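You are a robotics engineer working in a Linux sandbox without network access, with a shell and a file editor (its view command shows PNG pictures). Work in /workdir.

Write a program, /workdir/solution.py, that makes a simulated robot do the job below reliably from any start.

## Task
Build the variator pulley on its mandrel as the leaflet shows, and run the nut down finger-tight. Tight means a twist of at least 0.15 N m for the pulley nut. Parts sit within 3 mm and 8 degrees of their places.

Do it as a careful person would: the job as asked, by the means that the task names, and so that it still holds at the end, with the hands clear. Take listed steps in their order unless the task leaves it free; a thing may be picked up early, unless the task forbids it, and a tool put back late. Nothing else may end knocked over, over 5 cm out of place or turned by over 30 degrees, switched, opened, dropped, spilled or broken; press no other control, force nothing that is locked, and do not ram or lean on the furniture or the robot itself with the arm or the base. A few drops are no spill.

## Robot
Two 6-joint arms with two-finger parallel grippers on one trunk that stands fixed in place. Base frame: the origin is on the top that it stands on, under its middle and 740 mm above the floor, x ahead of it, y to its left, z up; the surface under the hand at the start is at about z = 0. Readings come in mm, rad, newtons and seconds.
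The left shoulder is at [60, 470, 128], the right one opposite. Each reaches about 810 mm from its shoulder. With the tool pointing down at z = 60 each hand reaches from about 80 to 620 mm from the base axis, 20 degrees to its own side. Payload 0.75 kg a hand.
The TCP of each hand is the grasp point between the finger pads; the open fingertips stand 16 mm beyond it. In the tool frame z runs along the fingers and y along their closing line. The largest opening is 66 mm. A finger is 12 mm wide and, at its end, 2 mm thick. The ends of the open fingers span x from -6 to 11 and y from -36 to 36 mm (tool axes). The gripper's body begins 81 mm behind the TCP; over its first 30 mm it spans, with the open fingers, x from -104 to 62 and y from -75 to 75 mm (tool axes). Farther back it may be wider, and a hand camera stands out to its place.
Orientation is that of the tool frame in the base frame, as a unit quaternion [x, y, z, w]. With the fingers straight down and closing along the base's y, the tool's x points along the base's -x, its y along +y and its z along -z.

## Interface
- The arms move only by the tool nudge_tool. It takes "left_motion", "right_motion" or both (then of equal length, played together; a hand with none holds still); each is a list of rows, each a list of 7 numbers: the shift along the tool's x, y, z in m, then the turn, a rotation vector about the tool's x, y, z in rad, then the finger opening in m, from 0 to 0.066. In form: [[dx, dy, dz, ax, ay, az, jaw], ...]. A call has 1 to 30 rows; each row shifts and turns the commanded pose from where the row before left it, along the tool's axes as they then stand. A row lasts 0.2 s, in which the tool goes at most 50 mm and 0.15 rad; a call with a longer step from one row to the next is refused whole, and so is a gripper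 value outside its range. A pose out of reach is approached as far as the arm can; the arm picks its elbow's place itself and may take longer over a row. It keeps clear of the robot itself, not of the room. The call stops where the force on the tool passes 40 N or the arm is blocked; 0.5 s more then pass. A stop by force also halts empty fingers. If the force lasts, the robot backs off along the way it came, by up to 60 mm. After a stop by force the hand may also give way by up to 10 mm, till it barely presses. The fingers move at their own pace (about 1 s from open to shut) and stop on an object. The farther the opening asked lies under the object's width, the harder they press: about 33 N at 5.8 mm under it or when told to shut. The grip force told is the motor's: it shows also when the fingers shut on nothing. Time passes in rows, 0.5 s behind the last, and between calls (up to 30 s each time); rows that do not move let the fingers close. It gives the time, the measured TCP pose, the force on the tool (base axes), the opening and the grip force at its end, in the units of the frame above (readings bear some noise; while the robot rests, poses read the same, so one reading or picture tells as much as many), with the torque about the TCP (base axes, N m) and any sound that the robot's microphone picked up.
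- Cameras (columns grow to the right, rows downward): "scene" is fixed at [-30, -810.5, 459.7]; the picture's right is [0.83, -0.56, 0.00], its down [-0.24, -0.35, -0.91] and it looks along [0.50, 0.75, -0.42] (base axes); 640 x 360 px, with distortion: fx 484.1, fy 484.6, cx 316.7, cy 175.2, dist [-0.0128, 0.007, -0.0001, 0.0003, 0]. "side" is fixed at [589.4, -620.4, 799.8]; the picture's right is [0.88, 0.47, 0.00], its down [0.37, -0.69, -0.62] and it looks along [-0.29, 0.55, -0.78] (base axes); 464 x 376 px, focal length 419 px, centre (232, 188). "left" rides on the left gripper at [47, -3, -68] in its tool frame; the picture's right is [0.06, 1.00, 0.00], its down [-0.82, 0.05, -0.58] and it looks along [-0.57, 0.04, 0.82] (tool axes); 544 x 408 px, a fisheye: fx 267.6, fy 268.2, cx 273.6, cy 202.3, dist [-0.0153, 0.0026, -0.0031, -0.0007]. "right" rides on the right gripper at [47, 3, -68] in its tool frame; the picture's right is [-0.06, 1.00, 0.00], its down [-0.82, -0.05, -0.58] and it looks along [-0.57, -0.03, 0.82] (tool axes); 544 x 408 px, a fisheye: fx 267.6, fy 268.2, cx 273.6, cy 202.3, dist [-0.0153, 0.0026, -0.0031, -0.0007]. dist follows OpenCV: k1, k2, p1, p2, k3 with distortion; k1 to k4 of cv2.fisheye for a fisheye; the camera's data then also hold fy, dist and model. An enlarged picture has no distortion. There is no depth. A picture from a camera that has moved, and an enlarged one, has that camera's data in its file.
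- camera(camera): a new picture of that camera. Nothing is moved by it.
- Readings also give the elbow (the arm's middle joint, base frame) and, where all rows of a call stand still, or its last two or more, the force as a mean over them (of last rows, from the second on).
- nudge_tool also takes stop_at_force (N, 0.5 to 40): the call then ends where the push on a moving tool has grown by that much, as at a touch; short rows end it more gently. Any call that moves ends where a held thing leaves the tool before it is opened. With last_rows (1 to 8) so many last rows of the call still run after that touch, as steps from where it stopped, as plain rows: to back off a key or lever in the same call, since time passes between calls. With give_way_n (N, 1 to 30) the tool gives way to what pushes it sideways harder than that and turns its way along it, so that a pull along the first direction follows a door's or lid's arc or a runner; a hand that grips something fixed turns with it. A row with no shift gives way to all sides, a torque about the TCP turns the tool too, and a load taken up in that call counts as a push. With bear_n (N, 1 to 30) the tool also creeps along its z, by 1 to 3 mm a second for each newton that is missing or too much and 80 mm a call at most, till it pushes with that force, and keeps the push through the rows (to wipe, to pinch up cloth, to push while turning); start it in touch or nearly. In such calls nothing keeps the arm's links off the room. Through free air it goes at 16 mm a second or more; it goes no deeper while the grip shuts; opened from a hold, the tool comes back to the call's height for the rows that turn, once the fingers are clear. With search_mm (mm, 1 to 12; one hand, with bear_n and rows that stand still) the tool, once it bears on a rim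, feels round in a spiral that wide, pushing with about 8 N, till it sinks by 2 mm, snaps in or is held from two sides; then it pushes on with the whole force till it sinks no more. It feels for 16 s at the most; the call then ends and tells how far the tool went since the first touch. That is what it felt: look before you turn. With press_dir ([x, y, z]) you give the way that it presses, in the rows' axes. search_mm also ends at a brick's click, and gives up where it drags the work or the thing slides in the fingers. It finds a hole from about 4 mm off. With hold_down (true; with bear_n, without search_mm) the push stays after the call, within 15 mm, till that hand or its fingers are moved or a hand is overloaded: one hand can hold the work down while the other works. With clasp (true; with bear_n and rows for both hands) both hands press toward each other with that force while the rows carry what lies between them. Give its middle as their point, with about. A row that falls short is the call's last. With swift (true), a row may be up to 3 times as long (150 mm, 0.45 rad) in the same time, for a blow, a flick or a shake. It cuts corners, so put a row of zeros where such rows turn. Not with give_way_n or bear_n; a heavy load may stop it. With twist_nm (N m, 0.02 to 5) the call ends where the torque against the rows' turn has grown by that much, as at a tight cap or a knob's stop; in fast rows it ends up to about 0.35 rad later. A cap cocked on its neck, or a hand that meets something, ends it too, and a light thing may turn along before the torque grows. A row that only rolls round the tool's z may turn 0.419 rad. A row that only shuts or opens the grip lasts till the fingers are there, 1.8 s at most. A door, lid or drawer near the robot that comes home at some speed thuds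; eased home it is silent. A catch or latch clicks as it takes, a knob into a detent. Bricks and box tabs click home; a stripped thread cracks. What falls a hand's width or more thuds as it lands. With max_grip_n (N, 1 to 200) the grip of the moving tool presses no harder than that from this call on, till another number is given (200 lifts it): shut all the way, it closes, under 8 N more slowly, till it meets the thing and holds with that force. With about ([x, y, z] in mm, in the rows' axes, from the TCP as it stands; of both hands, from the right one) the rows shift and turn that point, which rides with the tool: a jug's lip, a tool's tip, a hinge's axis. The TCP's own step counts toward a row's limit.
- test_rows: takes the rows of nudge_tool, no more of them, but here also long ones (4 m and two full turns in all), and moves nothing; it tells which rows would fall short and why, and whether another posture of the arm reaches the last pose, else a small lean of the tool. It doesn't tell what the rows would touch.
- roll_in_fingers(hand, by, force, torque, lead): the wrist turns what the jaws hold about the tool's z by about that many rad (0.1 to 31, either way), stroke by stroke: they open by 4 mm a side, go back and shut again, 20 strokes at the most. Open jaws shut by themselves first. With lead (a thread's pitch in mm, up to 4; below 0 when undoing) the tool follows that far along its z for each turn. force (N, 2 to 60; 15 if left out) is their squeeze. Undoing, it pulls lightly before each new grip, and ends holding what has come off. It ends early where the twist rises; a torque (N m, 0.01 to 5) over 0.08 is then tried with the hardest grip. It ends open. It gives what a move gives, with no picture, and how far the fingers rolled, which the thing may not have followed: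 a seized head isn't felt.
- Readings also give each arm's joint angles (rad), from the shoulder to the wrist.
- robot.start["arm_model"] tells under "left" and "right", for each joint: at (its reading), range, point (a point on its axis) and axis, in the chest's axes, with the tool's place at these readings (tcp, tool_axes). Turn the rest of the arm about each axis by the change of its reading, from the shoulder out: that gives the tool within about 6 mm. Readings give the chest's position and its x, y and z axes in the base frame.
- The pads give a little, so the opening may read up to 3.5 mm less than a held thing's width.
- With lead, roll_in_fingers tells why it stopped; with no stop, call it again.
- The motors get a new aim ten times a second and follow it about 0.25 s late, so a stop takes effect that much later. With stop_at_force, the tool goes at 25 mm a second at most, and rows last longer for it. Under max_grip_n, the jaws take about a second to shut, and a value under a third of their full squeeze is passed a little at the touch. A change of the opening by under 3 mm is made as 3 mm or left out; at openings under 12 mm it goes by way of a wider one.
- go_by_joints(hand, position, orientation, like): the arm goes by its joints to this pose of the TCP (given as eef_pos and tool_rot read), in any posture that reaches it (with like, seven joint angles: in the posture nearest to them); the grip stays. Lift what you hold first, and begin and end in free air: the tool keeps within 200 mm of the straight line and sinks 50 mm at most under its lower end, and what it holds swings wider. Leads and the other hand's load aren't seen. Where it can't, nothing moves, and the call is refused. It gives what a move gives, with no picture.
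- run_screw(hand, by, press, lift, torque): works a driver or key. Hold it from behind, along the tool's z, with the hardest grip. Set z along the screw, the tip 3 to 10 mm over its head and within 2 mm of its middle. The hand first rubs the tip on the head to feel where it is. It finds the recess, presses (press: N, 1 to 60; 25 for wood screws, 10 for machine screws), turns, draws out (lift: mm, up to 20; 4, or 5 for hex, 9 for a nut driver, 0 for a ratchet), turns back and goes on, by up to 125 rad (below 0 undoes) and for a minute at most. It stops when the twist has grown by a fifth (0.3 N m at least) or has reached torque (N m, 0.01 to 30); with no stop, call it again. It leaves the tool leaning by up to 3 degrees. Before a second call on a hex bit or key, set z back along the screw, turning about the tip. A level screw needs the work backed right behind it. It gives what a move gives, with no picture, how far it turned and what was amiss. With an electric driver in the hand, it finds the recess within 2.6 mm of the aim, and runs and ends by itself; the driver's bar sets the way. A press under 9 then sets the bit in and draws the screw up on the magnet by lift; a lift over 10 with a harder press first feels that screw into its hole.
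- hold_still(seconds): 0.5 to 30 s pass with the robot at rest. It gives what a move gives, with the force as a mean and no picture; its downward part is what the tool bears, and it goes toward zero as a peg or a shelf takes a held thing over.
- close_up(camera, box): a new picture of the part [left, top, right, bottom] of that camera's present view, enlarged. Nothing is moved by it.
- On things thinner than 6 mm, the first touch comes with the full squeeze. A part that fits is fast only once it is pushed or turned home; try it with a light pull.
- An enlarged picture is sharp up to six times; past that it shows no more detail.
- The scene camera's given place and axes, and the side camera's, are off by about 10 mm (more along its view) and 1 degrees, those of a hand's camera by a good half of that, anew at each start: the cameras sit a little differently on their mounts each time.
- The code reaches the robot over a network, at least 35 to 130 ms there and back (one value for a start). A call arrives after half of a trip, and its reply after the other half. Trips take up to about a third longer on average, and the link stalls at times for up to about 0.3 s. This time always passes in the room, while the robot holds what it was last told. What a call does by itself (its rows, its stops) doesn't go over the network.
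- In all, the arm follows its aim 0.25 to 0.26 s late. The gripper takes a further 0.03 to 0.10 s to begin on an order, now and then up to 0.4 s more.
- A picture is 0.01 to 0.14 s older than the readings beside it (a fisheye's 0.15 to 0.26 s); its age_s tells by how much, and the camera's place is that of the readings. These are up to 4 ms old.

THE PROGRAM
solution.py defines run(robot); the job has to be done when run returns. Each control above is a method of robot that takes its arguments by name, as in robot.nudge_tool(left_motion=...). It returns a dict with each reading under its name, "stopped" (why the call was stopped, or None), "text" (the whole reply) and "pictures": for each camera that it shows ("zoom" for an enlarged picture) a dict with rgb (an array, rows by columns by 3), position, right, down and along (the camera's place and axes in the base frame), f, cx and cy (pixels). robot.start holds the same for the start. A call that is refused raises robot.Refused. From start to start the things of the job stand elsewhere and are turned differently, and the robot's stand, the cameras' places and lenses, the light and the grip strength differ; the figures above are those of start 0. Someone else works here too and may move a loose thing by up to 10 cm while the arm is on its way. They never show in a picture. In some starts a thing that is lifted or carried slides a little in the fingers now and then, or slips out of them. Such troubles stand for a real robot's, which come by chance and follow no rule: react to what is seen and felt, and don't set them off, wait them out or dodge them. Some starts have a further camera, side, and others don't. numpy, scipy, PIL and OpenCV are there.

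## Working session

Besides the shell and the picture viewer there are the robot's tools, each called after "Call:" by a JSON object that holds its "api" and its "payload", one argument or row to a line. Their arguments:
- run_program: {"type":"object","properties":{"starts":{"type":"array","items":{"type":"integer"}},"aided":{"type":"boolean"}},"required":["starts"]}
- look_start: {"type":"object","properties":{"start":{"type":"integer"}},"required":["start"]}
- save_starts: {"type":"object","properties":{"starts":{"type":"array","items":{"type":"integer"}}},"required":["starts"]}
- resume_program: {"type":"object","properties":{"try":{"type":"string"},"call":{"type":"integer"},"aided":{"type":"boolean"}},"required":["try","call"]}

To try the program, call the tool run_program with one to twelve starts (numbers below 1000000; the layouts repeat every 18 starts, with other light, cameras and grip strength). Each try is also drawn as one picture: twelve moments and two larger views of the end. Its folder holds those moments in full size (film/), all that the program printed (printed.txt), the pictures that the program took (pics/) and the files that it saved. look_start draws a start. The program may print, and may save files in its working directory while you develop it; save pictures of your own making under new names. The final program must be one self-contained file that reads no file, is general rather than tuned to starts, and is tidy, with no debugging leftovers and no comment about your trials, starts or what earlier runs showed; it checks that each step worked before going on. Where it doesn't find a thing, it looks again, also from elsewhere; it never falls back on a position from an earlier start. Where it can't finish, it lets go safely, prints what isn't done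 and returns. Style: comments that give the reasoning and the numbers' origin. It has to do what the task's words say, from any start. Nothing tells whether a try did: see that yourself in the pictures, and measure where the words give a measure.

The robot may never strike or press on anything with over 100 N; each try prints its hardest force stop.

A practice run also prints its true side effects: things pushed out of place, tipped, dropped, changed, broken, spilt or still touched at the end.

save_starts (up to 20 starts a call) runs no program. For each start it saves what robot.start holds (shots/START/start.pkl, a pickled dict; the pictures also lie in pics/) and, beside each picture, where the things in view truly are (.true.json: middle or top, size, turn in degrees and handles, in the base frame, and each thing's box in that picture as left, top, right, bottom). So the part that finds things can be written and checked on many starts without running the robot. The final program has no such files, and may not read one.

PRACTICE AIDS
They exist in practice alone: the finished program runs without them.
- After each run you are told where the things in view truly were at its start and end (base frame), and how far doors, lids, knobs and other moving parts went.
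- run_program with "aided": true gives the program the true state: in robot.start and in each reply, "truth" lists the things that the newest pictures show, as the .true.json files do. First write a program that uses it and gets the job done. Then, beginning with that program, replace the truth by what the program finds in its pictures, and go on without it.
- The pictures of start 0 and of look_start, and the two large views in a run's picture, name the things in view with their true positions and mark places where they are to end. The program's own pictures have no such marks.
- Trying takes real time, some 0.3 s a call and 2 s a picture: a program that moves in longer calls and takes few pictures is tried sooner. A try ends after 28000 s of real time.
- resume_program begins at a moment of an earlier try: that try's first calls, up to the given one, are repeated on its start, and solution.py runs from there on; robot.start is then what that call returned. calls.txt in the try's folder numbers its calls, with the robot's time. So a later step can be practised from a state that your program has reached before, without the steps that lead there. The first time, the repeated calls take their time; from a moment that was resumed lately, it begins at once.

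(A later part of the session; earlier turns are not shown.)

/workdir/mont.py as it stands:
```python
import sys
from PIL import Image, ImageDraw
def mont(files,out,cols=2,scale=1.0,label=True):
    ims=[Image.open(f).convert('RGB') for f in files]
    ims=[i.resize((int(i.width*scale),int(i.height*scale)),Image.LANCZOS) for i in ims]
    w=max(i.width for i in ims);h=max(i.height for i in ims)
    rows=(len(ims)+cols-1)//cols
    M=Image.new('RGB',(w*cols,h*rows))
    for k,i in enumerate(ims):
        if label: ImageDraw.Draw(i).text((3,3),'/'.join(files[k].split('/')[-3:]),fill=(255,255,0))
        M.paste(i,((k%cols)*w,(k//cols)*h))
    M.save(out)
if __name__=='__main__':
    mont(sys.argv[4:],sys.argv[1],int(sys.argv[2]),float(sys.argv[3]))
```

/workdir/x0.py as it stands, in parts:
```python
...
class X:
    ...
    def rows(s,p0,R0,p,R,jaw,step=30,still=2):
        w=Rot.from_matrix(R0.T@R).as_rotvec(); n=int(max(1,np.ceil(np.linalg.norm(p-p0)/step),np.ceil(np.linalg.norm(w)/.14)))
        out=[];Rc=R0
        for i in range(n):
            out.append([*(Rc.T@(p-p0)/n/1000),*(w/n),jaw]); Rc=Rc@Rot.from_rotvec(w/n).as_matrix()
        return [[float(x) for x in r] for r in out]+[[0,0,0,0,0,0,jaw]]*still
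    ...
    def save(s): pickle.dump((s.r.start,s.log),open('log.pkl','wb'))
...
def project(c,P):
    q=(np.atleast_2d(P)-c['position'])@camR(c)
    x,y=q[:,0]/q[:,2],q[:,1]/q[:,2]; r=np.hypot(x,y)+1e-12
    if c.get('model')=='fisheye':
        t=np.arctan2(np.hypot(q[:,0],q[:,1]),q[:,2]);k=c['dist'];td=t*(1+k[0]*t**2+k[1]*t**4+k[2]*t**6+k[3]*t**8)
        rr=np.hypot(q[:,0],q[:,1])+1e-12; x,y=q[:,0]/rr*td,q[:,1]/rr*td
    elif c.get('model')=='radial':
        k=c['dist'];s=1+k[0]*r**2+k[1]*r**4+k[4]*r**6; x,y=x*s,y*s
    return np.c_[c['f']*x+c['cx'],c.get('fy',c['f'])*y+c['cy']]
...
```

View /workdir/v/a.png

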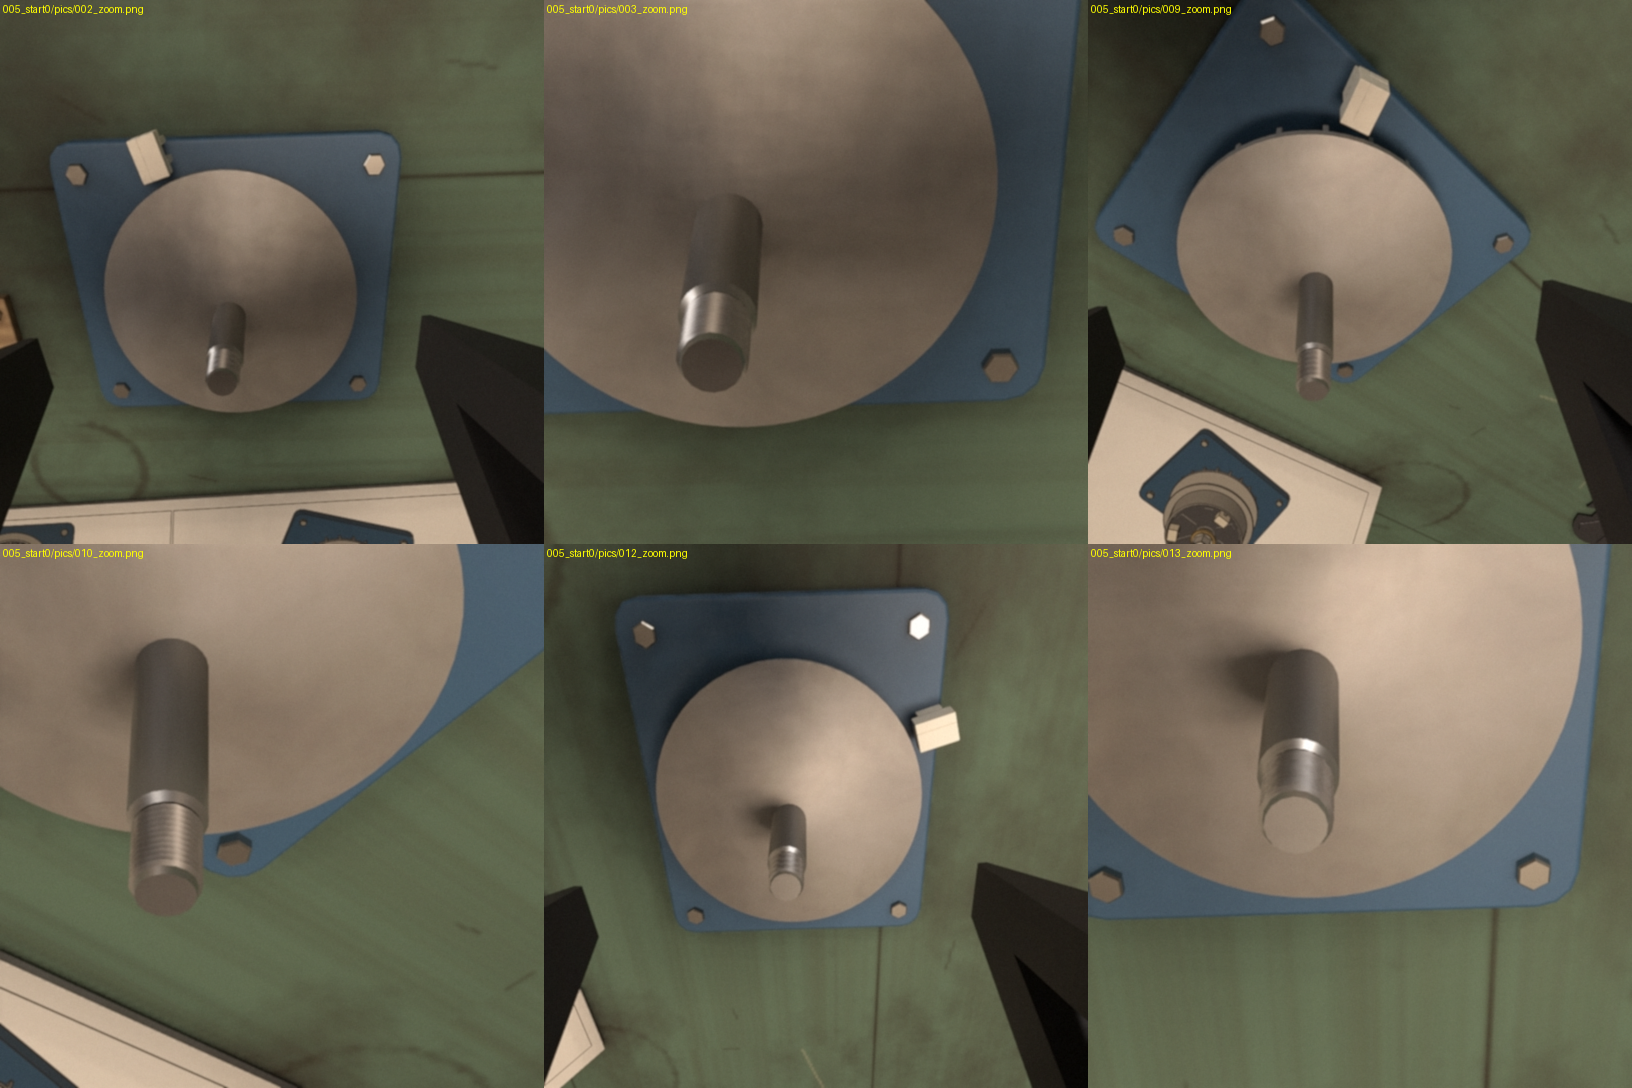

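View /workdir/v/b.png

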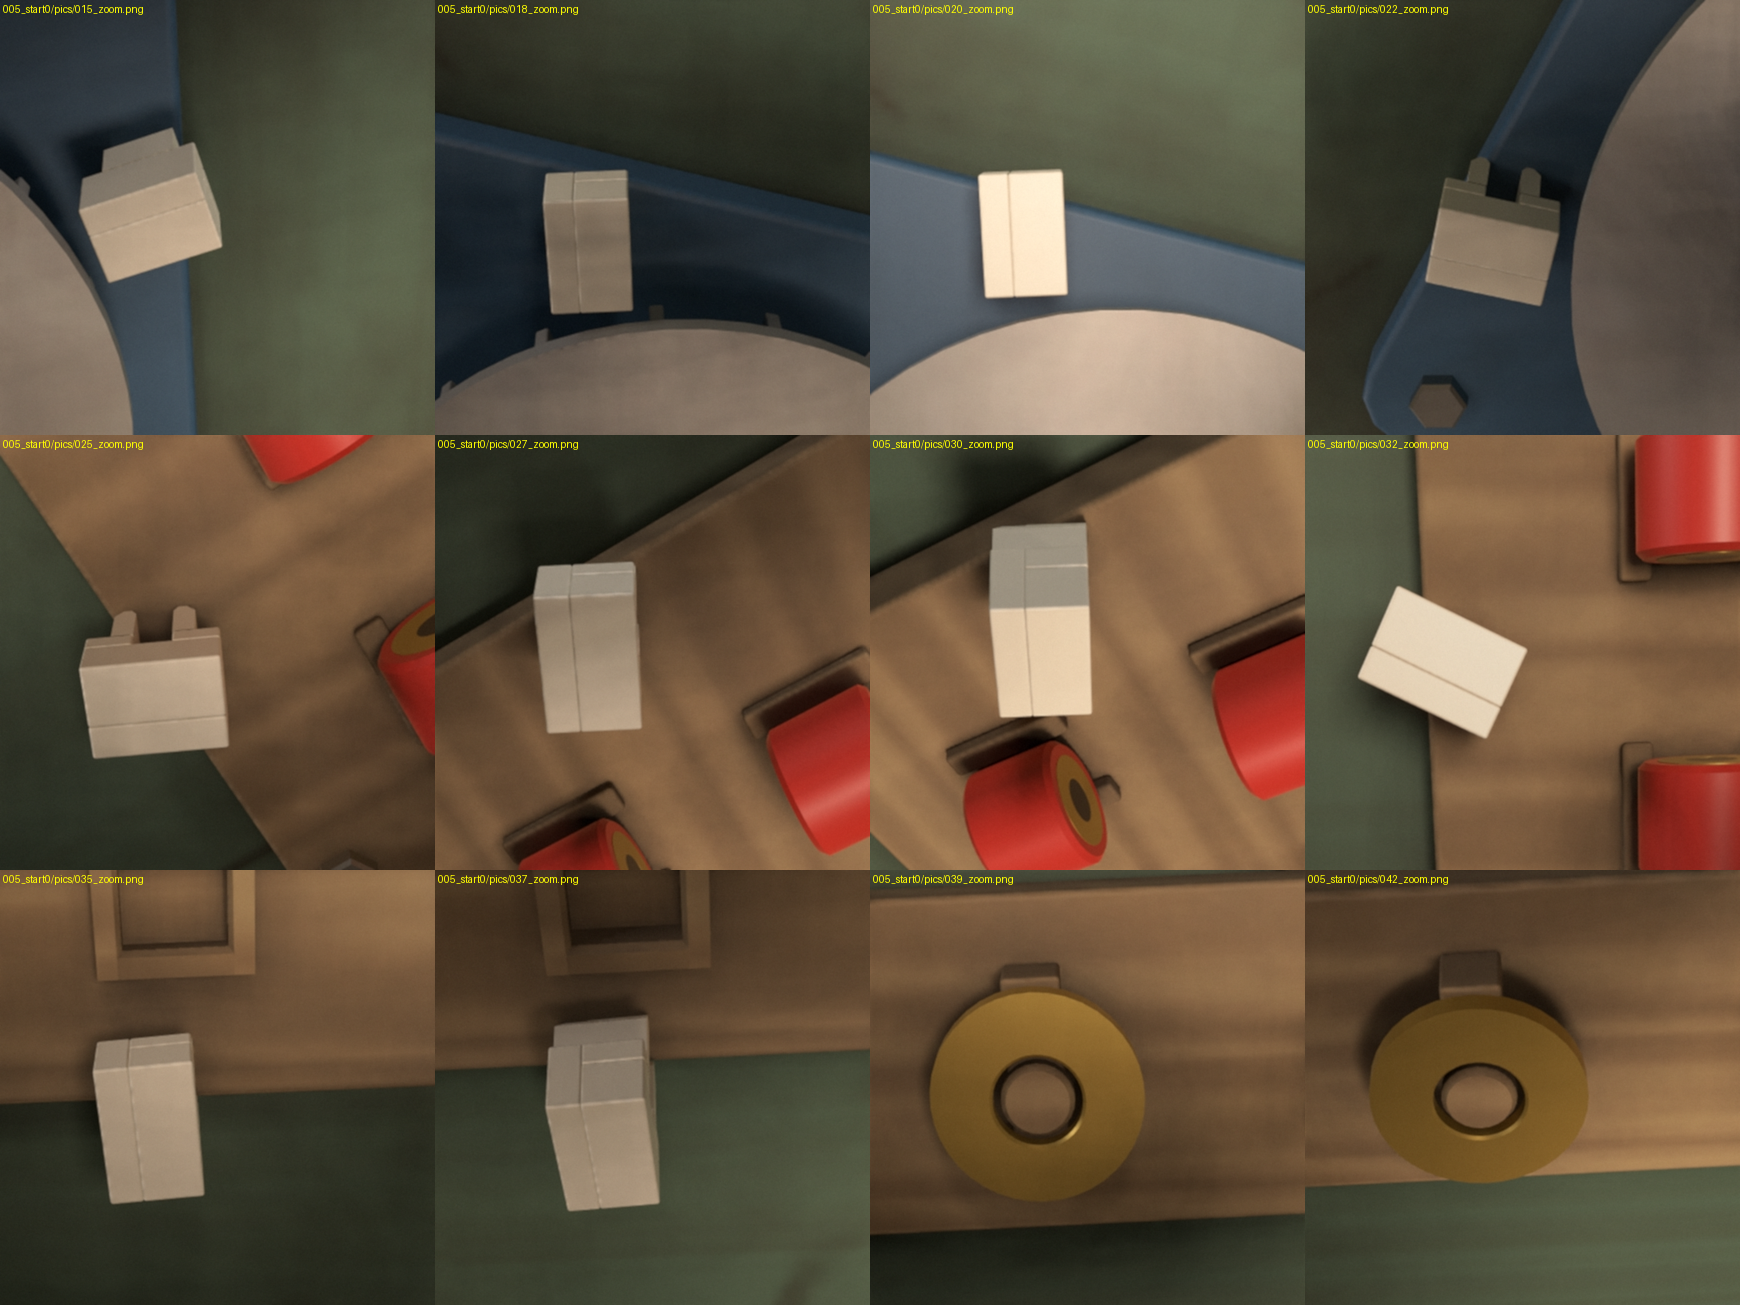

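View /workdir/v/c.png

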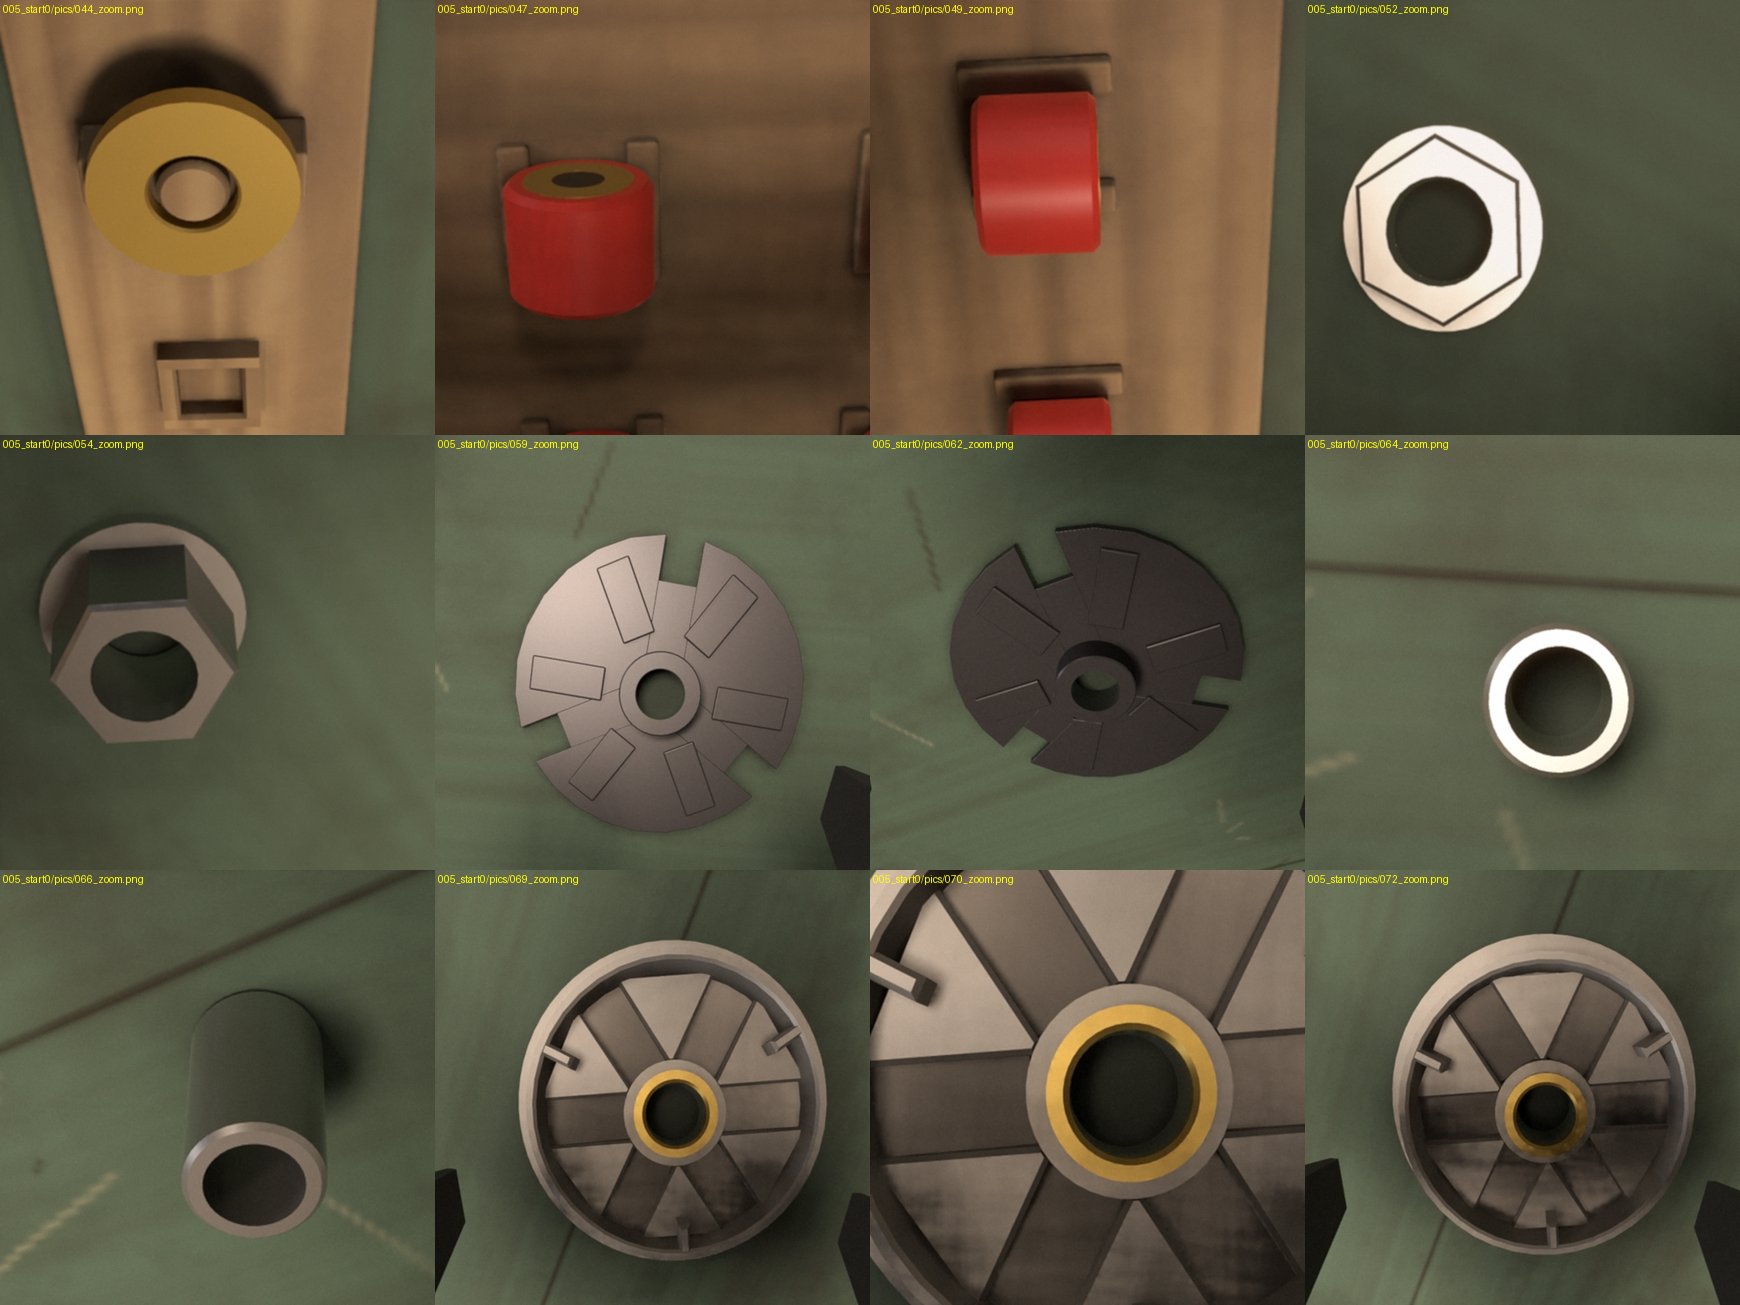

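```bash
cd /workdir; P=runs/005_start0/pics; python3 mont.py v/a.png 3 0.9 $P/{079,080,081,082,083,084,085,086,087,088,089,090}_zoom.png; head -14 runs/005_start0/printed.txt
```

```text
right go [342.72 -98.67 192.78] err [ 2.68 -0.73 -0.28] rot [-0.46  0.    0.  ] F [-7.3, -10.4, -5.5] None [] 2.8
right go [397.82 -98.67 199.74] err [-2.22  0.57 -0.94] rot [ 0.23 -1.36 -0.04] F [-10.1, -8.0, -3.5] None [] 4.7
right go [ 319.77 -167.72  191.07] err [-3.47  0.42 -4.27] rot [-0.68  0.81 -0.23] F [6.7, 7.5, 2.2] None [] 7.4
right go [ 388.67 -147.28  192.78] err [-1.07 -0.32  4.72] rot [ 0.89 -0.41  0.32] F [-8.0, -8.6, -4.1] None [] 9.8
right go [ 329.79 -166.69  126.79] err [ 1.11  0.29 -3.39] rot [-0.65  0.49  0.08] F [7.7, 8.0, 1.5] None [] 11.9
right go [ 303.33 -146.43  126.79] err [ 1.87 -1.67 -1.79] rot [-0.47  0.05 -0.02] F [5.9, 7.7, -0.8] None [] 15.0
right go [ 340.04 -135.9   129.82] err [-1.64 -1.2   5.88] rot [ 0.93 -0.93 -0.26] F [-8.5, -9.5, -2.8] None [] 16.7
right go [ 316.34 -114.92  126.79] err [ 0.86  2.92 -6.59] rot [-0.82  0.87  0.25] F [6.7, 10.2, 1.4] None [] 19.8
right go [ 304.35 -390.6    90.89] err [1.15 1.7  3.11] rot [ 0.92 -0.13  0.2 ] F [7.4, 3.5, 0.7] None [] 22.9
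right go [ 307.85 -396.72   90.89] err [-1.85 -0.58  0.51] rot [ 0.47 -0.11 -0.33] F [3.6, 1.4, 3.0] None [] 26.5
right go [ 290.47 -429.97  100.18] err [ 1.43  1.27 -1.18] rot [-0.08 -0.04  0.01] F [6.9, 0.3, -1.2] None [] 28.2
right go [ 331.59 -393.31   77.36] err [-3.79 -2.19  0.84] rot [-0.09 -0.21  0.13] F [-7.4, -2.2, -1.3] None [] 31.3
right go [ 434.28 -264.12   90.89] err [-0.28 -2.88 -1.39] rot [-0.34  0.8  -0.11] F [-7.4, -3.4, 0.4] None [] 33.6
right go [ 396.75 -263.73  100.18] err [ 2.85  2.33 -5.08] rot [-0.32  0.42 -0.17] F [7.1, 6.3, -0.4] None [] 35.4
```

View /workdir/v/a.png

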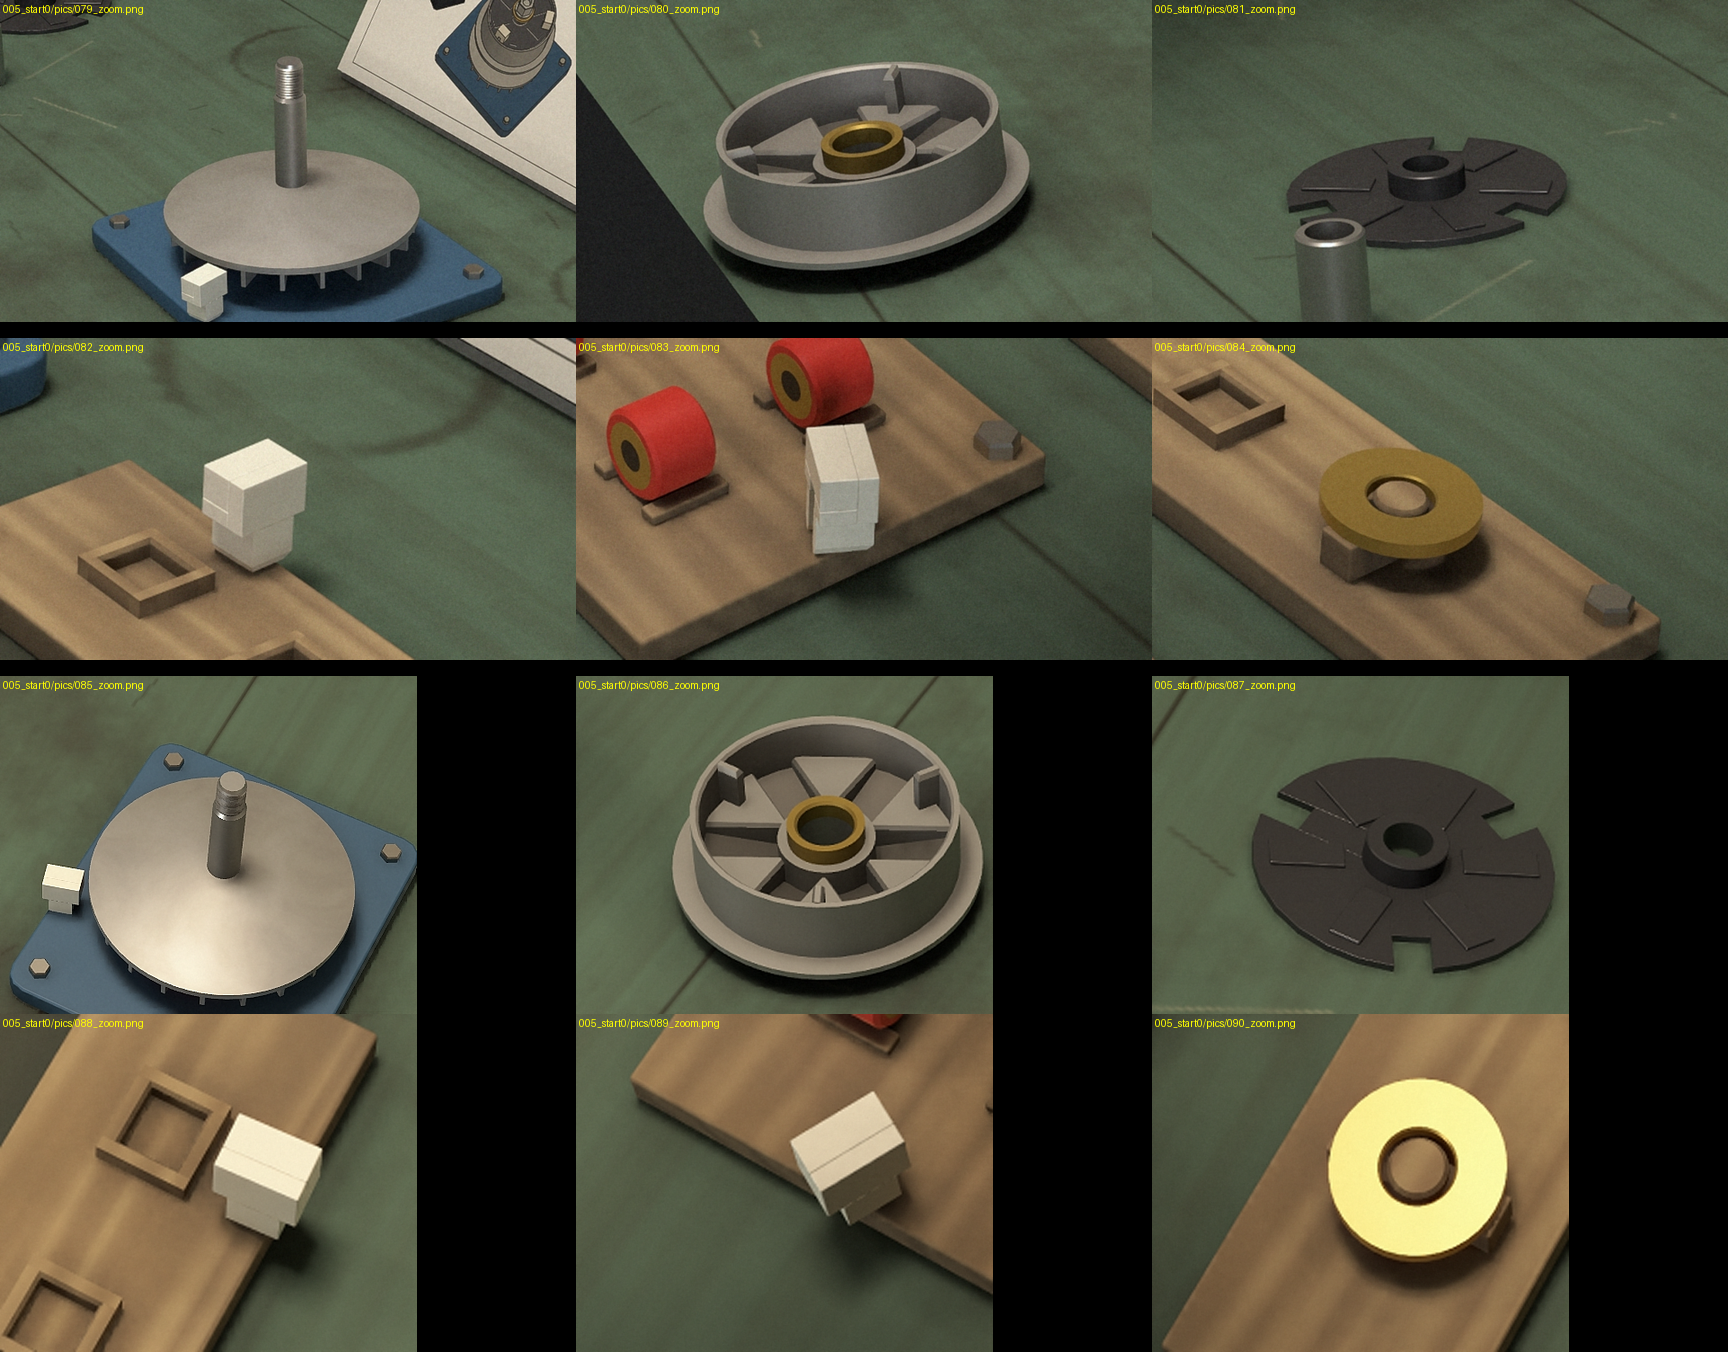

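```bash
mkdir -p /workdir/src && cd /workdir/src && cat > a_geom.py <<'E'
import itertools
import math

import cv2
import numpy as np
from scipy import ndimage
from scipy.spatial.transform import Rotation

DEG = math.pi / 180
X, Y, Z = np.eye(3)


# --------------------------------------------------------------------------
# Poses are 4x4 matrices; lengths are in mm.
# --------------------------------------------------------------------------

def rot(vector):
    return cv2.Rodrigues(np.asarray(vector, float))[0]


def rotvec(matrix):
    return Rotation.from_matrix(matrix[:3, :3]).as_rotvec()


def pose(position=(0, 0, 0), rotation=np.eye(3)):
    out = np.eye(4)
    out[:3, :3], out[:3, 3] = rotation, position
    return out


def turned(vector, about=(0, 0, 0)):
    """The pose that turns by a rotation vector round a point."""
    rotation = rot(vector)
    return pose(about - rotation @ about, rotation)


def upright(position, yaw=0.0):
    return pose(position, rot(Z * yaw))


def inv(p):
    return pose(-p[:3, :3].T @ p[:3, 3], p[:3, :3].T)


def apply(p, points):
    return np.asarray(points, float) @ p[:3, :3].T + p[:3, 3]


def unit(v):
    v = np.asarray(v, float)
    return v / (np.linalg.norm(v, axis=-1, keepdims=True) + 1e-12)


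def norm(v):
    return float(np.linalg.norm(v))


def wrap(angle, period=2 * math.pi):
    return (angle + period / 2) % period - period / 2


def heading(v):
    return math.atan2(v[1], v[0])


def polar(radius, angle, z=0.0):
    return np.array([radius * math.cos(angle), radius * math.sin(angle), z])


def angle_between(a, b):
    return math.acos(np.clip(unit(a) @ unit(b), -1, 1))


def swing(a, b):
    """Rotation vector of the shortest turn from direction a to direction b."""
    return unit(np.cross(a, b)) * angle_between(a, b)


def difference(a, b):
    """Shift and turn, in the outer axes, that lead from pose b to pose a."""
    return np.r_[a[:3, 3] - b[:3, 3], rotvec(a[:3, :3] @ b[:3, :3].T)]


def displaced(p, step):
    return pose(p[:3, 3] + step[:3], rot(step[3:]) @ p[:3, :3])


# --------------------------------------------------------------------------
# Shapes: triangles that hide things, and edges that show in a picture.
# --------------------------------------------------------------------------

class Shape:
    def __init__(self):
        self.triangles = np.zeros((0, 3, 3))
        self.points = np.zeros((0, 3))
        self.tangents = np.zeros((0, 3))
        self.cylinders = []

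    def line(self, a, b, step=1.0):
        a, b = np.asarray(a, float), np.asarray(b, float)
        count = max(1, round(norm(b - a) / step))
        share = (np.arange(count)[:, None] + 0.5) / count
        return self._edge(a + share * (b - a), np.tile(unit(b - a), (count, 1)))

    def outline(self, corners, step=1.0):
        for a, b in zip(corners, np.roll(corners, -1, axis=0)):
            self.line(a, b, step)
        return self

    def circle(self, radius, z, step=1.0, start=0.0, end=2 * math.pi):
        count = max(3, round((end - start) * radius / step))
        a = start + (end - start) * (np.arange(count) + 0.5) / count
        return self._edge(np.c_[radius * np.cos(a), radius * np.sin(a), np.full(count, z)],
                          np.c_[-np.sin(a), np.cos(a), np.zeros(count)])

    def flanks(self, radius, low, high, step=1.0):
        """The two outline edges of a cylinder round z; they depend on the view."""
        self.cylinders.append((radius, np.arange(low + step / 2, high, step)))
        return self

    def lathe(self, profile, sides=24):
        """Surface of revolution round z through the (radius, z) points."""
        a = np.arange(sides) * 2 * math.pi / sides
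        rings = [np.c_[r * np.cos(a), r * np.sin(a), np.full(sides, z)] for r, z in profile]
        for lower, upper in zip(rings, rings[1:]):
            self._band(lower, upper)
        return self

    def block(self, lower, upper):
        """Solid between two convex polygons with matching corners."""
        lower, upper = np.asarray(lower, float), np.asarray(upper, float)
        self._band(lower, upper)
        for cap in (lower, upper):
            self._faces([cap[[0, i, i + 1]] for i in range(1, len(cap) - 1)])
        return self

    def box(self, low, high):
        (x0, y0, z0), (x1, y1, z1) = low, high
        return self.block(rectangle(x0, x1, y0, y1, z0), rectangle(x0, x1, y0, y1, z1))

    def add(self, other, placement):
        self._faces(apply(placement, other.triangles))
        return self._edge(apply(placement, other.points), other.tangents @ placement[:3, :3].T)

    def samples(self, eye):
        """Edge points and their directions for an eye given in the shape's own frame."""
        points, tangents = [self.points], [self.tangents]
        reach = math.hypot(eye[0], eye[1])
        for radius, heights in self.cylinders:
            if reach > 1.5 * radius:
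                for side in (-1, 1):
                    foot = polar(radius, heading(eye) + side * math.acos(radius / reach))
                    points.append(foot + heights[:, None] * Z)
                    tangents.append(np.tile(Z, (len(heights), 1)))
        return np.vstack(points), np.vstack(tangents)

    def _edge(self, points, tangents):
        self.points = np.vstack([self.points, points])
        self.tangents = np.vstack([self.tangents, tangents])
        return self

    def _faces(self, triangles):
        self.triangles = np.concatenate([self.triangles, np.reshape(triangles, (-1, 3, 3))])

    def _band(self, lower, upper):
        lower_next, upper_next = np.roll(lower, -1, axis=0), np.roll(upper, -1, axis=0)
        self._faces(np.stack([lower, lower_next, upper_next], axis=1))
        self._faces(np.stack([lower, upper_next, upper], axis=1))


def rectangle(x0, x1, y0, y1, z):
    return np.array([[x0, y0, z], [x1, y0, z], [x1, y1, z], [x0, y1, z]], float)


def hexagon(radius, z):
    return np.array([polar(radius, i * 60 * DEG, z) for i in range(6)])


def first_hit(eye, rays, triangles):
    """Distance along each unit ray to the nearest triangle (inf where there is none)."""
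    if not len(triangles) or not len(rays):
        return np.full(len(rays), np.inf)
    a, b, c = np.moveaxis(triangles - eye, 1, 0)
    walls = [np.cross(a, b), np.cross(b, c), np.cross(c, a)]
    volume = np.einsum('ij,ij->i', a, walls[1])
    u, v, w = (np.float32(rays) @ np.float32(wall.T * np.sign(volume)) for wall in walls)
    ray, face = np.nonzero((u > 0) & (v > 0) & (w > 0))
    out = np.full(len(rays), np.inf)
    np.minimum.at(out, ray, np.abs(volume[face]) / (u[ray, face] + v[ray, face] + w[ray, face]))
    return out
E
cat > b_view.py <<'E'


# --------------------------------------------------------------------------
# Pictures, and fitting a shape's edges to them.
# --------------------------------------------------------------------------

class Lens:
    """Projection of one picture, in the camera's own frame."""

    def __init__(self, picture):
        self.focal = np.array([picture['f'], picture.get('fy', picture['f'])], float)
        self.centre = np.array([picture['cx'], picture['cy']], float) - 0.5
        self.model, self.dist = picture.get('model'), picture.get('dist')
        self.size = np.array(picture['rgb'].shape[1::-1])

    def _radius(self, angle):
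        """Distance from the picture's centre, in focal lengths, of a ray so far off the axis."""
        if self.model == 'fisheye':
            return angle * np.polyval([*self.dist[::-1], 1], angle ** 2)
        r = np.tan(np.minimum(angle, 1.5))
        return r * np.polyval([self.dist[1], self.dist[0], 1], r ** 2) if self.model else r

    def pixels(self, points):
        side = np.linalg.norm(points[..., :2], axis=-1, keepdims=True) + 1e-9
        radius = self._radius(np.arctan2(side, points[..., 2:]))
        return points[..., :2] / side * radius * self.focal + self.centre

    def rays(self, pixels):
        flat = (pixels - self.centre) / self.focal
        angles = np.linspace(0, 1.4, 1400)
        angle = np.interp(np.linalg.norm(flat, axis=-1, keepdims=True), self._radius(angles), angles)
        return np.concatenate([unit(flat) * np.sin(angle), np.cos(angle)], axis=-1)

    def shows(self, pixels, margin=2):
        inside = np.all((pixels >= margin) & (pixels <= self.size - 1 - margin), axis=-1)
        if self.model == 'fisheye':  # the image circle ends 1.07 focal lengths out
            inside &= np.linalg.norm((pixels - self.centre) / self.focal, axis=-1) < 1.03
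        return inside


def stated_pose(picture):
    u, _, vt = np.linalg.svd(np.column_stack([picture[k] for k in ('right', 'down', 'along')]))
    return pose(picture['position'], u @ vt)


def lookup(image, pixels):
    """Bilinear values of an image at an (n, m, 2) array of pixel places."""
    return cv2.remap(image, np.float32(pixels), None, cv2.INTER_LINEAR, borderMode=cv2.BORDER_REPLICATE)


class View:
    """A picture with its lens and the camera's pose."""

    def __init__(self, picture, camera):
        self.lens, self.camera, self.rgb = Lens(picture), camera, picture['rgb']
        # The square root evens out contrast between lit and shaded places.
        self.tone = cv2.GaussianBlur(np.sqrt(np.float32(self.rgb) + 4), (0, 0), 0.8)
        self.blockers = np.zeros((0, 3, 3))

    @property
    def eye(self):
        return self.camera[:3, 3]

    def pixels(self, points):
        return self.lens.pixels(apply(inv(self.camera), points))

    def rays(self, pixels):
        return self.lens.rays(np.asarray(pixels, float)) @ self.camera[:3, :3].T

    def on_level(self, pixels, z):
        rays = self.rays(pixels)
        return self.eye + rays * (z - self.eye[2]) / np.minimum(rays[..., 2:], -1e-3)

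    def scale(self, point):
        """Pixels per mm at a point, across the line of sight."""
        across = unit(np.cross(point - self.eye, self.camera[:3, 1]))
        return norm(self.pixels(point + across) - self.pixels(point))

    def sees(self, points, triangles, slack=0.7):
        """Which points lie in the picture with nothing in front of them."""
        seen = self.lens.shows(self.pixels(points))
        offsets = points[seen] - self.eye
        hit = first_hit(self.eye, unit(offsets), np.concatenate([triangles, self.blockers]))
        seen[seen] = hit > np.linalg.norm(offsets, axis=1) - slack
        return seen

    def edge_samples(self, shape, placement, hiding=np.zeros((0, 3, 3))):
        """The shape's visible edge points and directions, in its own frame."""
        points, tangents = shape.samples(apply(inv(placement), self.eye))
        triangles = np.concatenate([apply(placement, shape.triangles), hiding])
        seen = self.sees(apply(placement, points), triangles)
        return points[seen], tangents[seen]

    def edge_normals(self, points, tangents):
        """Pixel places of edge points, and the unit normals of the edges there."""
        pixels = self.pixels(points)
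        along = unit(self.pixels(points + 0.1 * tangents) - pixels)
        return pixels, np.stack([-along[..., 1], along[..., 0]], axis=-1)

    def find_edges(self, pixels, normals, reach, keep=3):
        """Offsets along each normal of the strongest colour steps, and their strengths."""
        step = max(0.5, reach / 24)
        count = math.ceil(reach / step) + 3
        offsets = np.arange(-count, count + 1) * step
        along = np.c_[normals[:, 1], -normals[:, 0]][:, None]
        line = pixels[:, None] + normals[:, None] * offsets[:, None]
        profile = sum(lookup(self.tone, line + along * shift) for shift in (-3, -1.5, 0, 1.5, 3)) / 5
        lag = max(1, round(1 / step))
        slope = np.linalg.norm(profile[:, 2 * lag:] - profile[:, :-2 * lag], axis=2)
        before, here, after = slope[:, :-2], slope[:, 1:-1], slope[:, 2:]
        peaks = np.where((here > before) & (here >= after) & (here > EDGE_FLOOR), here, 0)
        place = offsets[lag + 1:-lag - 1] + step * 0.5 * (after - before) / np.maximum(2 * here - before - after, 1e-6)
        best = np.argsort(-peaks, axis=1)[:, :keep]
        return np.take_along_axis(place, best, 1), np.take_along_axis(peaks, best, 1)


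EDGE_FLOOR = 0.16   # colour step (root of 8-bit values, over 2 px) that stands out of the grain


def edge_weights(misfit, strength, spread):
    """How much each candidate edge counts, given how far it lies from the model's edge."""
    like = np.minimum(strength / (4 * EDGE_FLOOR), 1) * np.exp(-0.5 * (misfit / spread) ** 2)
    return like / (like.sum(axis=1, keepdims=True) + 0.15)
E
cd /workdir; cat > dev.py <<'E'
import glob,json,pickle,os
for _f in sorted(glob.glob('/workdir/src/[a-y]_*.py')): exec(compile(open(_f).read(),_f,'exec'))
from PIL import Image
np.set_printoptions(precision=2,suppress=True,linewidth=200)
def pic(f):
    d=json.load(open(f[:-4]+'.json')); d['rgb']=np.array(Image.open(f).convert('RGB')); return d
def draw(view,items,scale=1,color=(0,255,255),im=None):
    if im is None: im=cv2.resize(view.rgb,None,fx=scale,fy=scale,interpolation=cv2.INTER_CUBIC)
    for shape,T in items:
        hid=np.concatenate([np.zeros((0,3,3))]+[apply(t,s.triangles) for s,t in items if s is not shape])
        p,t=view.edge_samples(shape,T,hid)
        for u in (view.pixels(apply(T,p))+.5)*scale-.5:
            cv2.circle(im,(int(round(u[0])),int(round(u[1]))),0 if scale<2 else 1,color,-1)
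    return im
def tile(ims,cols,out):
    h=max(i.shape[0] for i in ims);w=max(i.shape[1] for i in ims);rows=-(-len(ims)//cols)
    M=np.zeros((rows*h,cols*w,3),np.uint8)
    for k,i in enumerate(ims): M[k//cols*h:k//cols*h+i.shape[0],k%cols*w:k%cols*w+i.shape[1]]=i
    Image.fromarray(M).save(out)
def shapefit(make,par,free,views,poses,reaches,group=None,verbose=True):
    """fit shape parameters + one object pose per group of views"""
    par=dict(par); poses=[p.copy() for p in poses]; group=group or list(range(len(views)))
    for reach in reaches:
        sh=make(**par); shs=[]
        for k in free:
            shs.append(make(**{**par,k:par[k]+1e-4}))
        n=len(free)+6*len(poses); H=np.eye(n)*1e-3; g=np.zeros(n); rows=[]
        for v,gi in zip(views,group):
            T=poses[gi]; eye=apply(inv(T),v.eye)
            P,Tn=sh.samples(eye); seen=v.sees(apply(T,P),apply(T,sh.triangles))
            P,Tn=P[seen],Tn[seen]; W=apply(T,P)
            px,nr=v.edge_normals(W,Tn@T[:3,:3].T)
            off,st=v.find_edges(px,nr,reach)
            J=np.zeros((len(P),n))
            for j,s2 in enumerate(shs):
                P2=s2.samples(eye)[0]
                if len(P2)!=len(seen): P2=2*sh.samples(eye)[0]-make(**{**par,free[j]:par[free[j]]-1e-4}).samples(eye)[0]
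                J[:,j]=np.sum((v.pixels(apply(T,P2[seen]))-px)*nr,1)/1e-4
            for j in range(6):
                d=np.zeros(6);d[j]=1e-4
                J[:,len(free)+6*gi+j]=np.sum((v.pixels(apply(displaced(T,d),P))-px)*nr,1)/1e-4
            rows.append((J,off,st))
        J,off,st=[np.vstack(a) for a in zip(*rows)]
        x=np.zeros(n); damp=np.r_[np.full(len(free),.05),np.tile([.01,.01,.01,100,100,100],len(poses))]
        for sp in [reach/2,reach/2,reach/3,reach/3,reach/4,reach/4]:
            sp=max(sp,.7)
            w=edge_weights(off-(J@x)[:,None],st,sp); ws=w.sum(1)
            x=np.linalg.solve(J.T@(J*ws[:,None])/sp**2+np.diag(damp),J.T@(w*off).sum(1)/sp**2)
        for j,k in enumerate(free): par[k]+=x[j]
        poses=[displaced(T,x[len(free)+6*i:][:6]) for i,T in enumerate(poses)]
    C=np.linalg.inv(J.T@(J*ws[:,None])/sp**2+np.diag(damp))
    if verbose: print('match',ws.mean().round(2),'rms',np.sqrt((w*(off-(J@x)[:,None])**2).sum()/w.sum()).round(2),{k:(round(float(par[k]),2),round(float(C[j,j]**.5),2)) for j,k in enumerate(free)})
    return par,poses
def pnp(view,pts,px,T):
    from scipy.optimize import least_squares
    r=least_squares(lambda x:np.r_[(view.pixels(apply(displaced(T,x),pts))-px).ravel(),x[3:]*10],np.zeros(6)); return displaced(T,r.x)
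E
cat > m1.py <<'E'
from dev import *
from scipy.optimize import least_squares
P='runs/005_start0/pics/'
V={k:View(pic(P+k+'_zoom.png'),stated_pose(pic(P+k+'_zoom.png'))) for k in ['002','003','005','006','009','010','012','013','079','085']}
# bolts and shaft tip, clicked
cl={'002':{(-1,-1):(76,174),(-1,1):(374,164),(1,-1):(122,391),(1,1):(358,384),0:(222,381)},
'009':{(-1,-1):(185,32),(-1,1):(416,245),(1,-1):(36,237),(1,1):(257,371),0:(225,388)},
'012':{(-1,-1):(376,83),(-1,1):(355,366),(1,-1):(100,91),(1,1):(152,373),0:(242,342)}}
for k,c in cl.items():
    v=V[k]; print(k,[v.on_level(np.array(p,float),13 if a else 100) for a,p in c.items()])
E
python3 m1.py
```

```text
002 [array([ 338.41, -178.  ,   13.  ]), array([341.83, -54.61,  13.  ]), array([ 443.61, -181.  ,   13.  ]), array([446.2 , -57.31,  13.  ]), array([ 390.62, -116.15,  100.  ])]
009 [array([ 343.05, -179.42,   13.  ]), array([345.25, -57.3 ,  13.  ]), array([ 447.89, -181.62,   13.  ]), array([448.61, -59.57,  13.  ]), array([ 393.94, -118.84,  100.  ])]
012 [array([ 348.5 , -175.01,   13.  ]), array([352.74, -53.92,  13.  ]), array([ 453.4, -178.1,   13. ]), array([455.69, -55.18,  13.  ]), array([ 400.34, -113.11,  100.  ])]
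```

```bash
cd /workdir; cat > m1.py <<'E'
from dev import *
P='runs/005_start0/pics/'
ks=['002','003','009','010','012','013','079','085']
V={k:View(pic(P+k+'_zoom.png'),stated_pose(pic(P+k+'_zoom.png'))) for k in ks}
cl={'002':{(-1,-1):(76,174),(-1,1):(374,164),(1,-1):(122,391),(1,1):(358,384),0:(222,381)},
'009':{(-1,-1):(185,32),(-1,1):(416,245),(1,-1):(36,237),(1,1):(257,371),0:(225,388)},
'012':{(-1,-1):(376,83),(-1,1):(355,366),(1,-1):(100,91),(1,1):(152,373),0:(242,342)},
'079':{(-1,1):(119/.9,219/.9),(1,-1):(474/.9,269/.9),0:(289/.9,61/.9)},
'085':{(-1,1):(173/.9,(760-676)/.9),(1,1):(391/.9,(851-676)/.9),(-1,-1):(39/.9,(966-676)/.9),0:(232/.9,(782-676)/.9)}}
def make(bx=52,by=62,bh=13.5,br=4.6,hx=60,hy=70,cr=8,R=54,zr=28,zr0=25.5,zc=41,rs=7,zs=82,rt=6,zt=99,ztop=100,rtop=5,ez=9):
    s=Shape()
    for sx in(-1,1):
        for sy in(-1,1):
            b=Shape().block(hexagon(br,10),hexagon(br,bh)).outline(hexagon(br,bh),1.1)
            s.add(b,upright((sx*bx,sy*by,0),BY))
        s.line((sx*hx,-60,ez),(sx*hx,60,ez),3); s.line((-50,sx*hy,ez),(50,sx*hy,ez),3)
    s.box((-hx+1,-hy+1,0),(hx-1,hy-1,9))
    s.lathe([(0,zr0),(R,zr0),(R,zr),(rs,zc),(rs,zs),(rt,zs+1),(rt,zt),(rtop,ztop),(0,ztop)],48)
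    s.circle(R,zr,2.5).circle(R,zr0,5).circle(rs,zc).circle(rs,zs).circle(rtop,ztop,.5).circle(rt,zt,.5).flanks(rs,44,80).flanks(rt,85,97)
    return s
BY=np.pi/2
par=dict(bx=52,by=62,bh=13.5,br=4.6,hx=60,hy=70,R=54,zr=28,zr0=25.5,zc=41,rs=7,zs=82,rt=6,zt=99,ztop=100,rtop=5,ez=9)
poses=[pnp(V[k],np.array([(a[0]*52,a[1]*62,13.5) if a else (0,0,100) for a in c]),np.array(list(c.values()),float),upright((395,-117,0))) for k,c in cl.items()]
grp=[0,0,1,1,2,2,3,4]
if __name__=='__main__':
    par,poses=shapefit(make,par,['bx','by','hx','hy','zr','zc','zs','zt','ztop'],list(V.values()),poses,[16,12,8,6,4],grp)
    par,poses=shapefit(make,par,[k for k in par if k not in('R','bh')],list(V.values()),poses,[4,3,3,2,2],grp)
    for T in poses: print(T[:3,3],rotvec(T)/DEG)
    tile([draw(v,[(make(**par),poses[g])]) for v,g in zip(V.values(),grp)],3,'v/a.png')
E
time python3 m1.py
```

```text
match 0.74 rms 0.94 {'bx': (50.97, 0.03), 'by': (60.69, 0.04), 'hx': (62.38, 0.03), 'hy': (72.36, 0.03), 'zr': (31.45, 0.05), 'zc': (43.76, 0.08), 'zs': (84.13, 0.1), 'zt': (96.16, 0.1), 'ztop': (98.17, 0.1)}
match 0.77 rms 0.45 {'bx': (51.08, 0.02), 'by': (60.7, 0.02), 'br': (4.03, 0.02), 'hx': (62.3, 0.02), 'hy': (72.1, 0.02), 'zr': (31.56, 0.04), 'zr0': (28.71, 0.07), 'zc': (43.29, 0.06), 'rs': (6.59, 0.01), 'zs': (84.88, 0.08), 'rt': (5.74, 0.01), 'zt': (96.49, 0.08), 'ztop': (98.71, 0.07), 'rtop': (4.73, 0.01), 'ez': (9.43, 0.04)}
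[ 390.94 -117.62    4.4 ] [-0.86 -0.84 -1.69]
[ 394.6  -120.97    3.15] [-1.   -0.53 -1.29]
[ 402.7  -116.92    3.67] [-1.7  -1.37 -1.72]
[ 379.18 -120.06    3.92] [0.08 0.2  0.65]
[ 404.85 -118.65   20.52] [ 0.19  0.06 -0.55]
real	0m6.051s
user	0m8.042s
sys	0m0.811s
```

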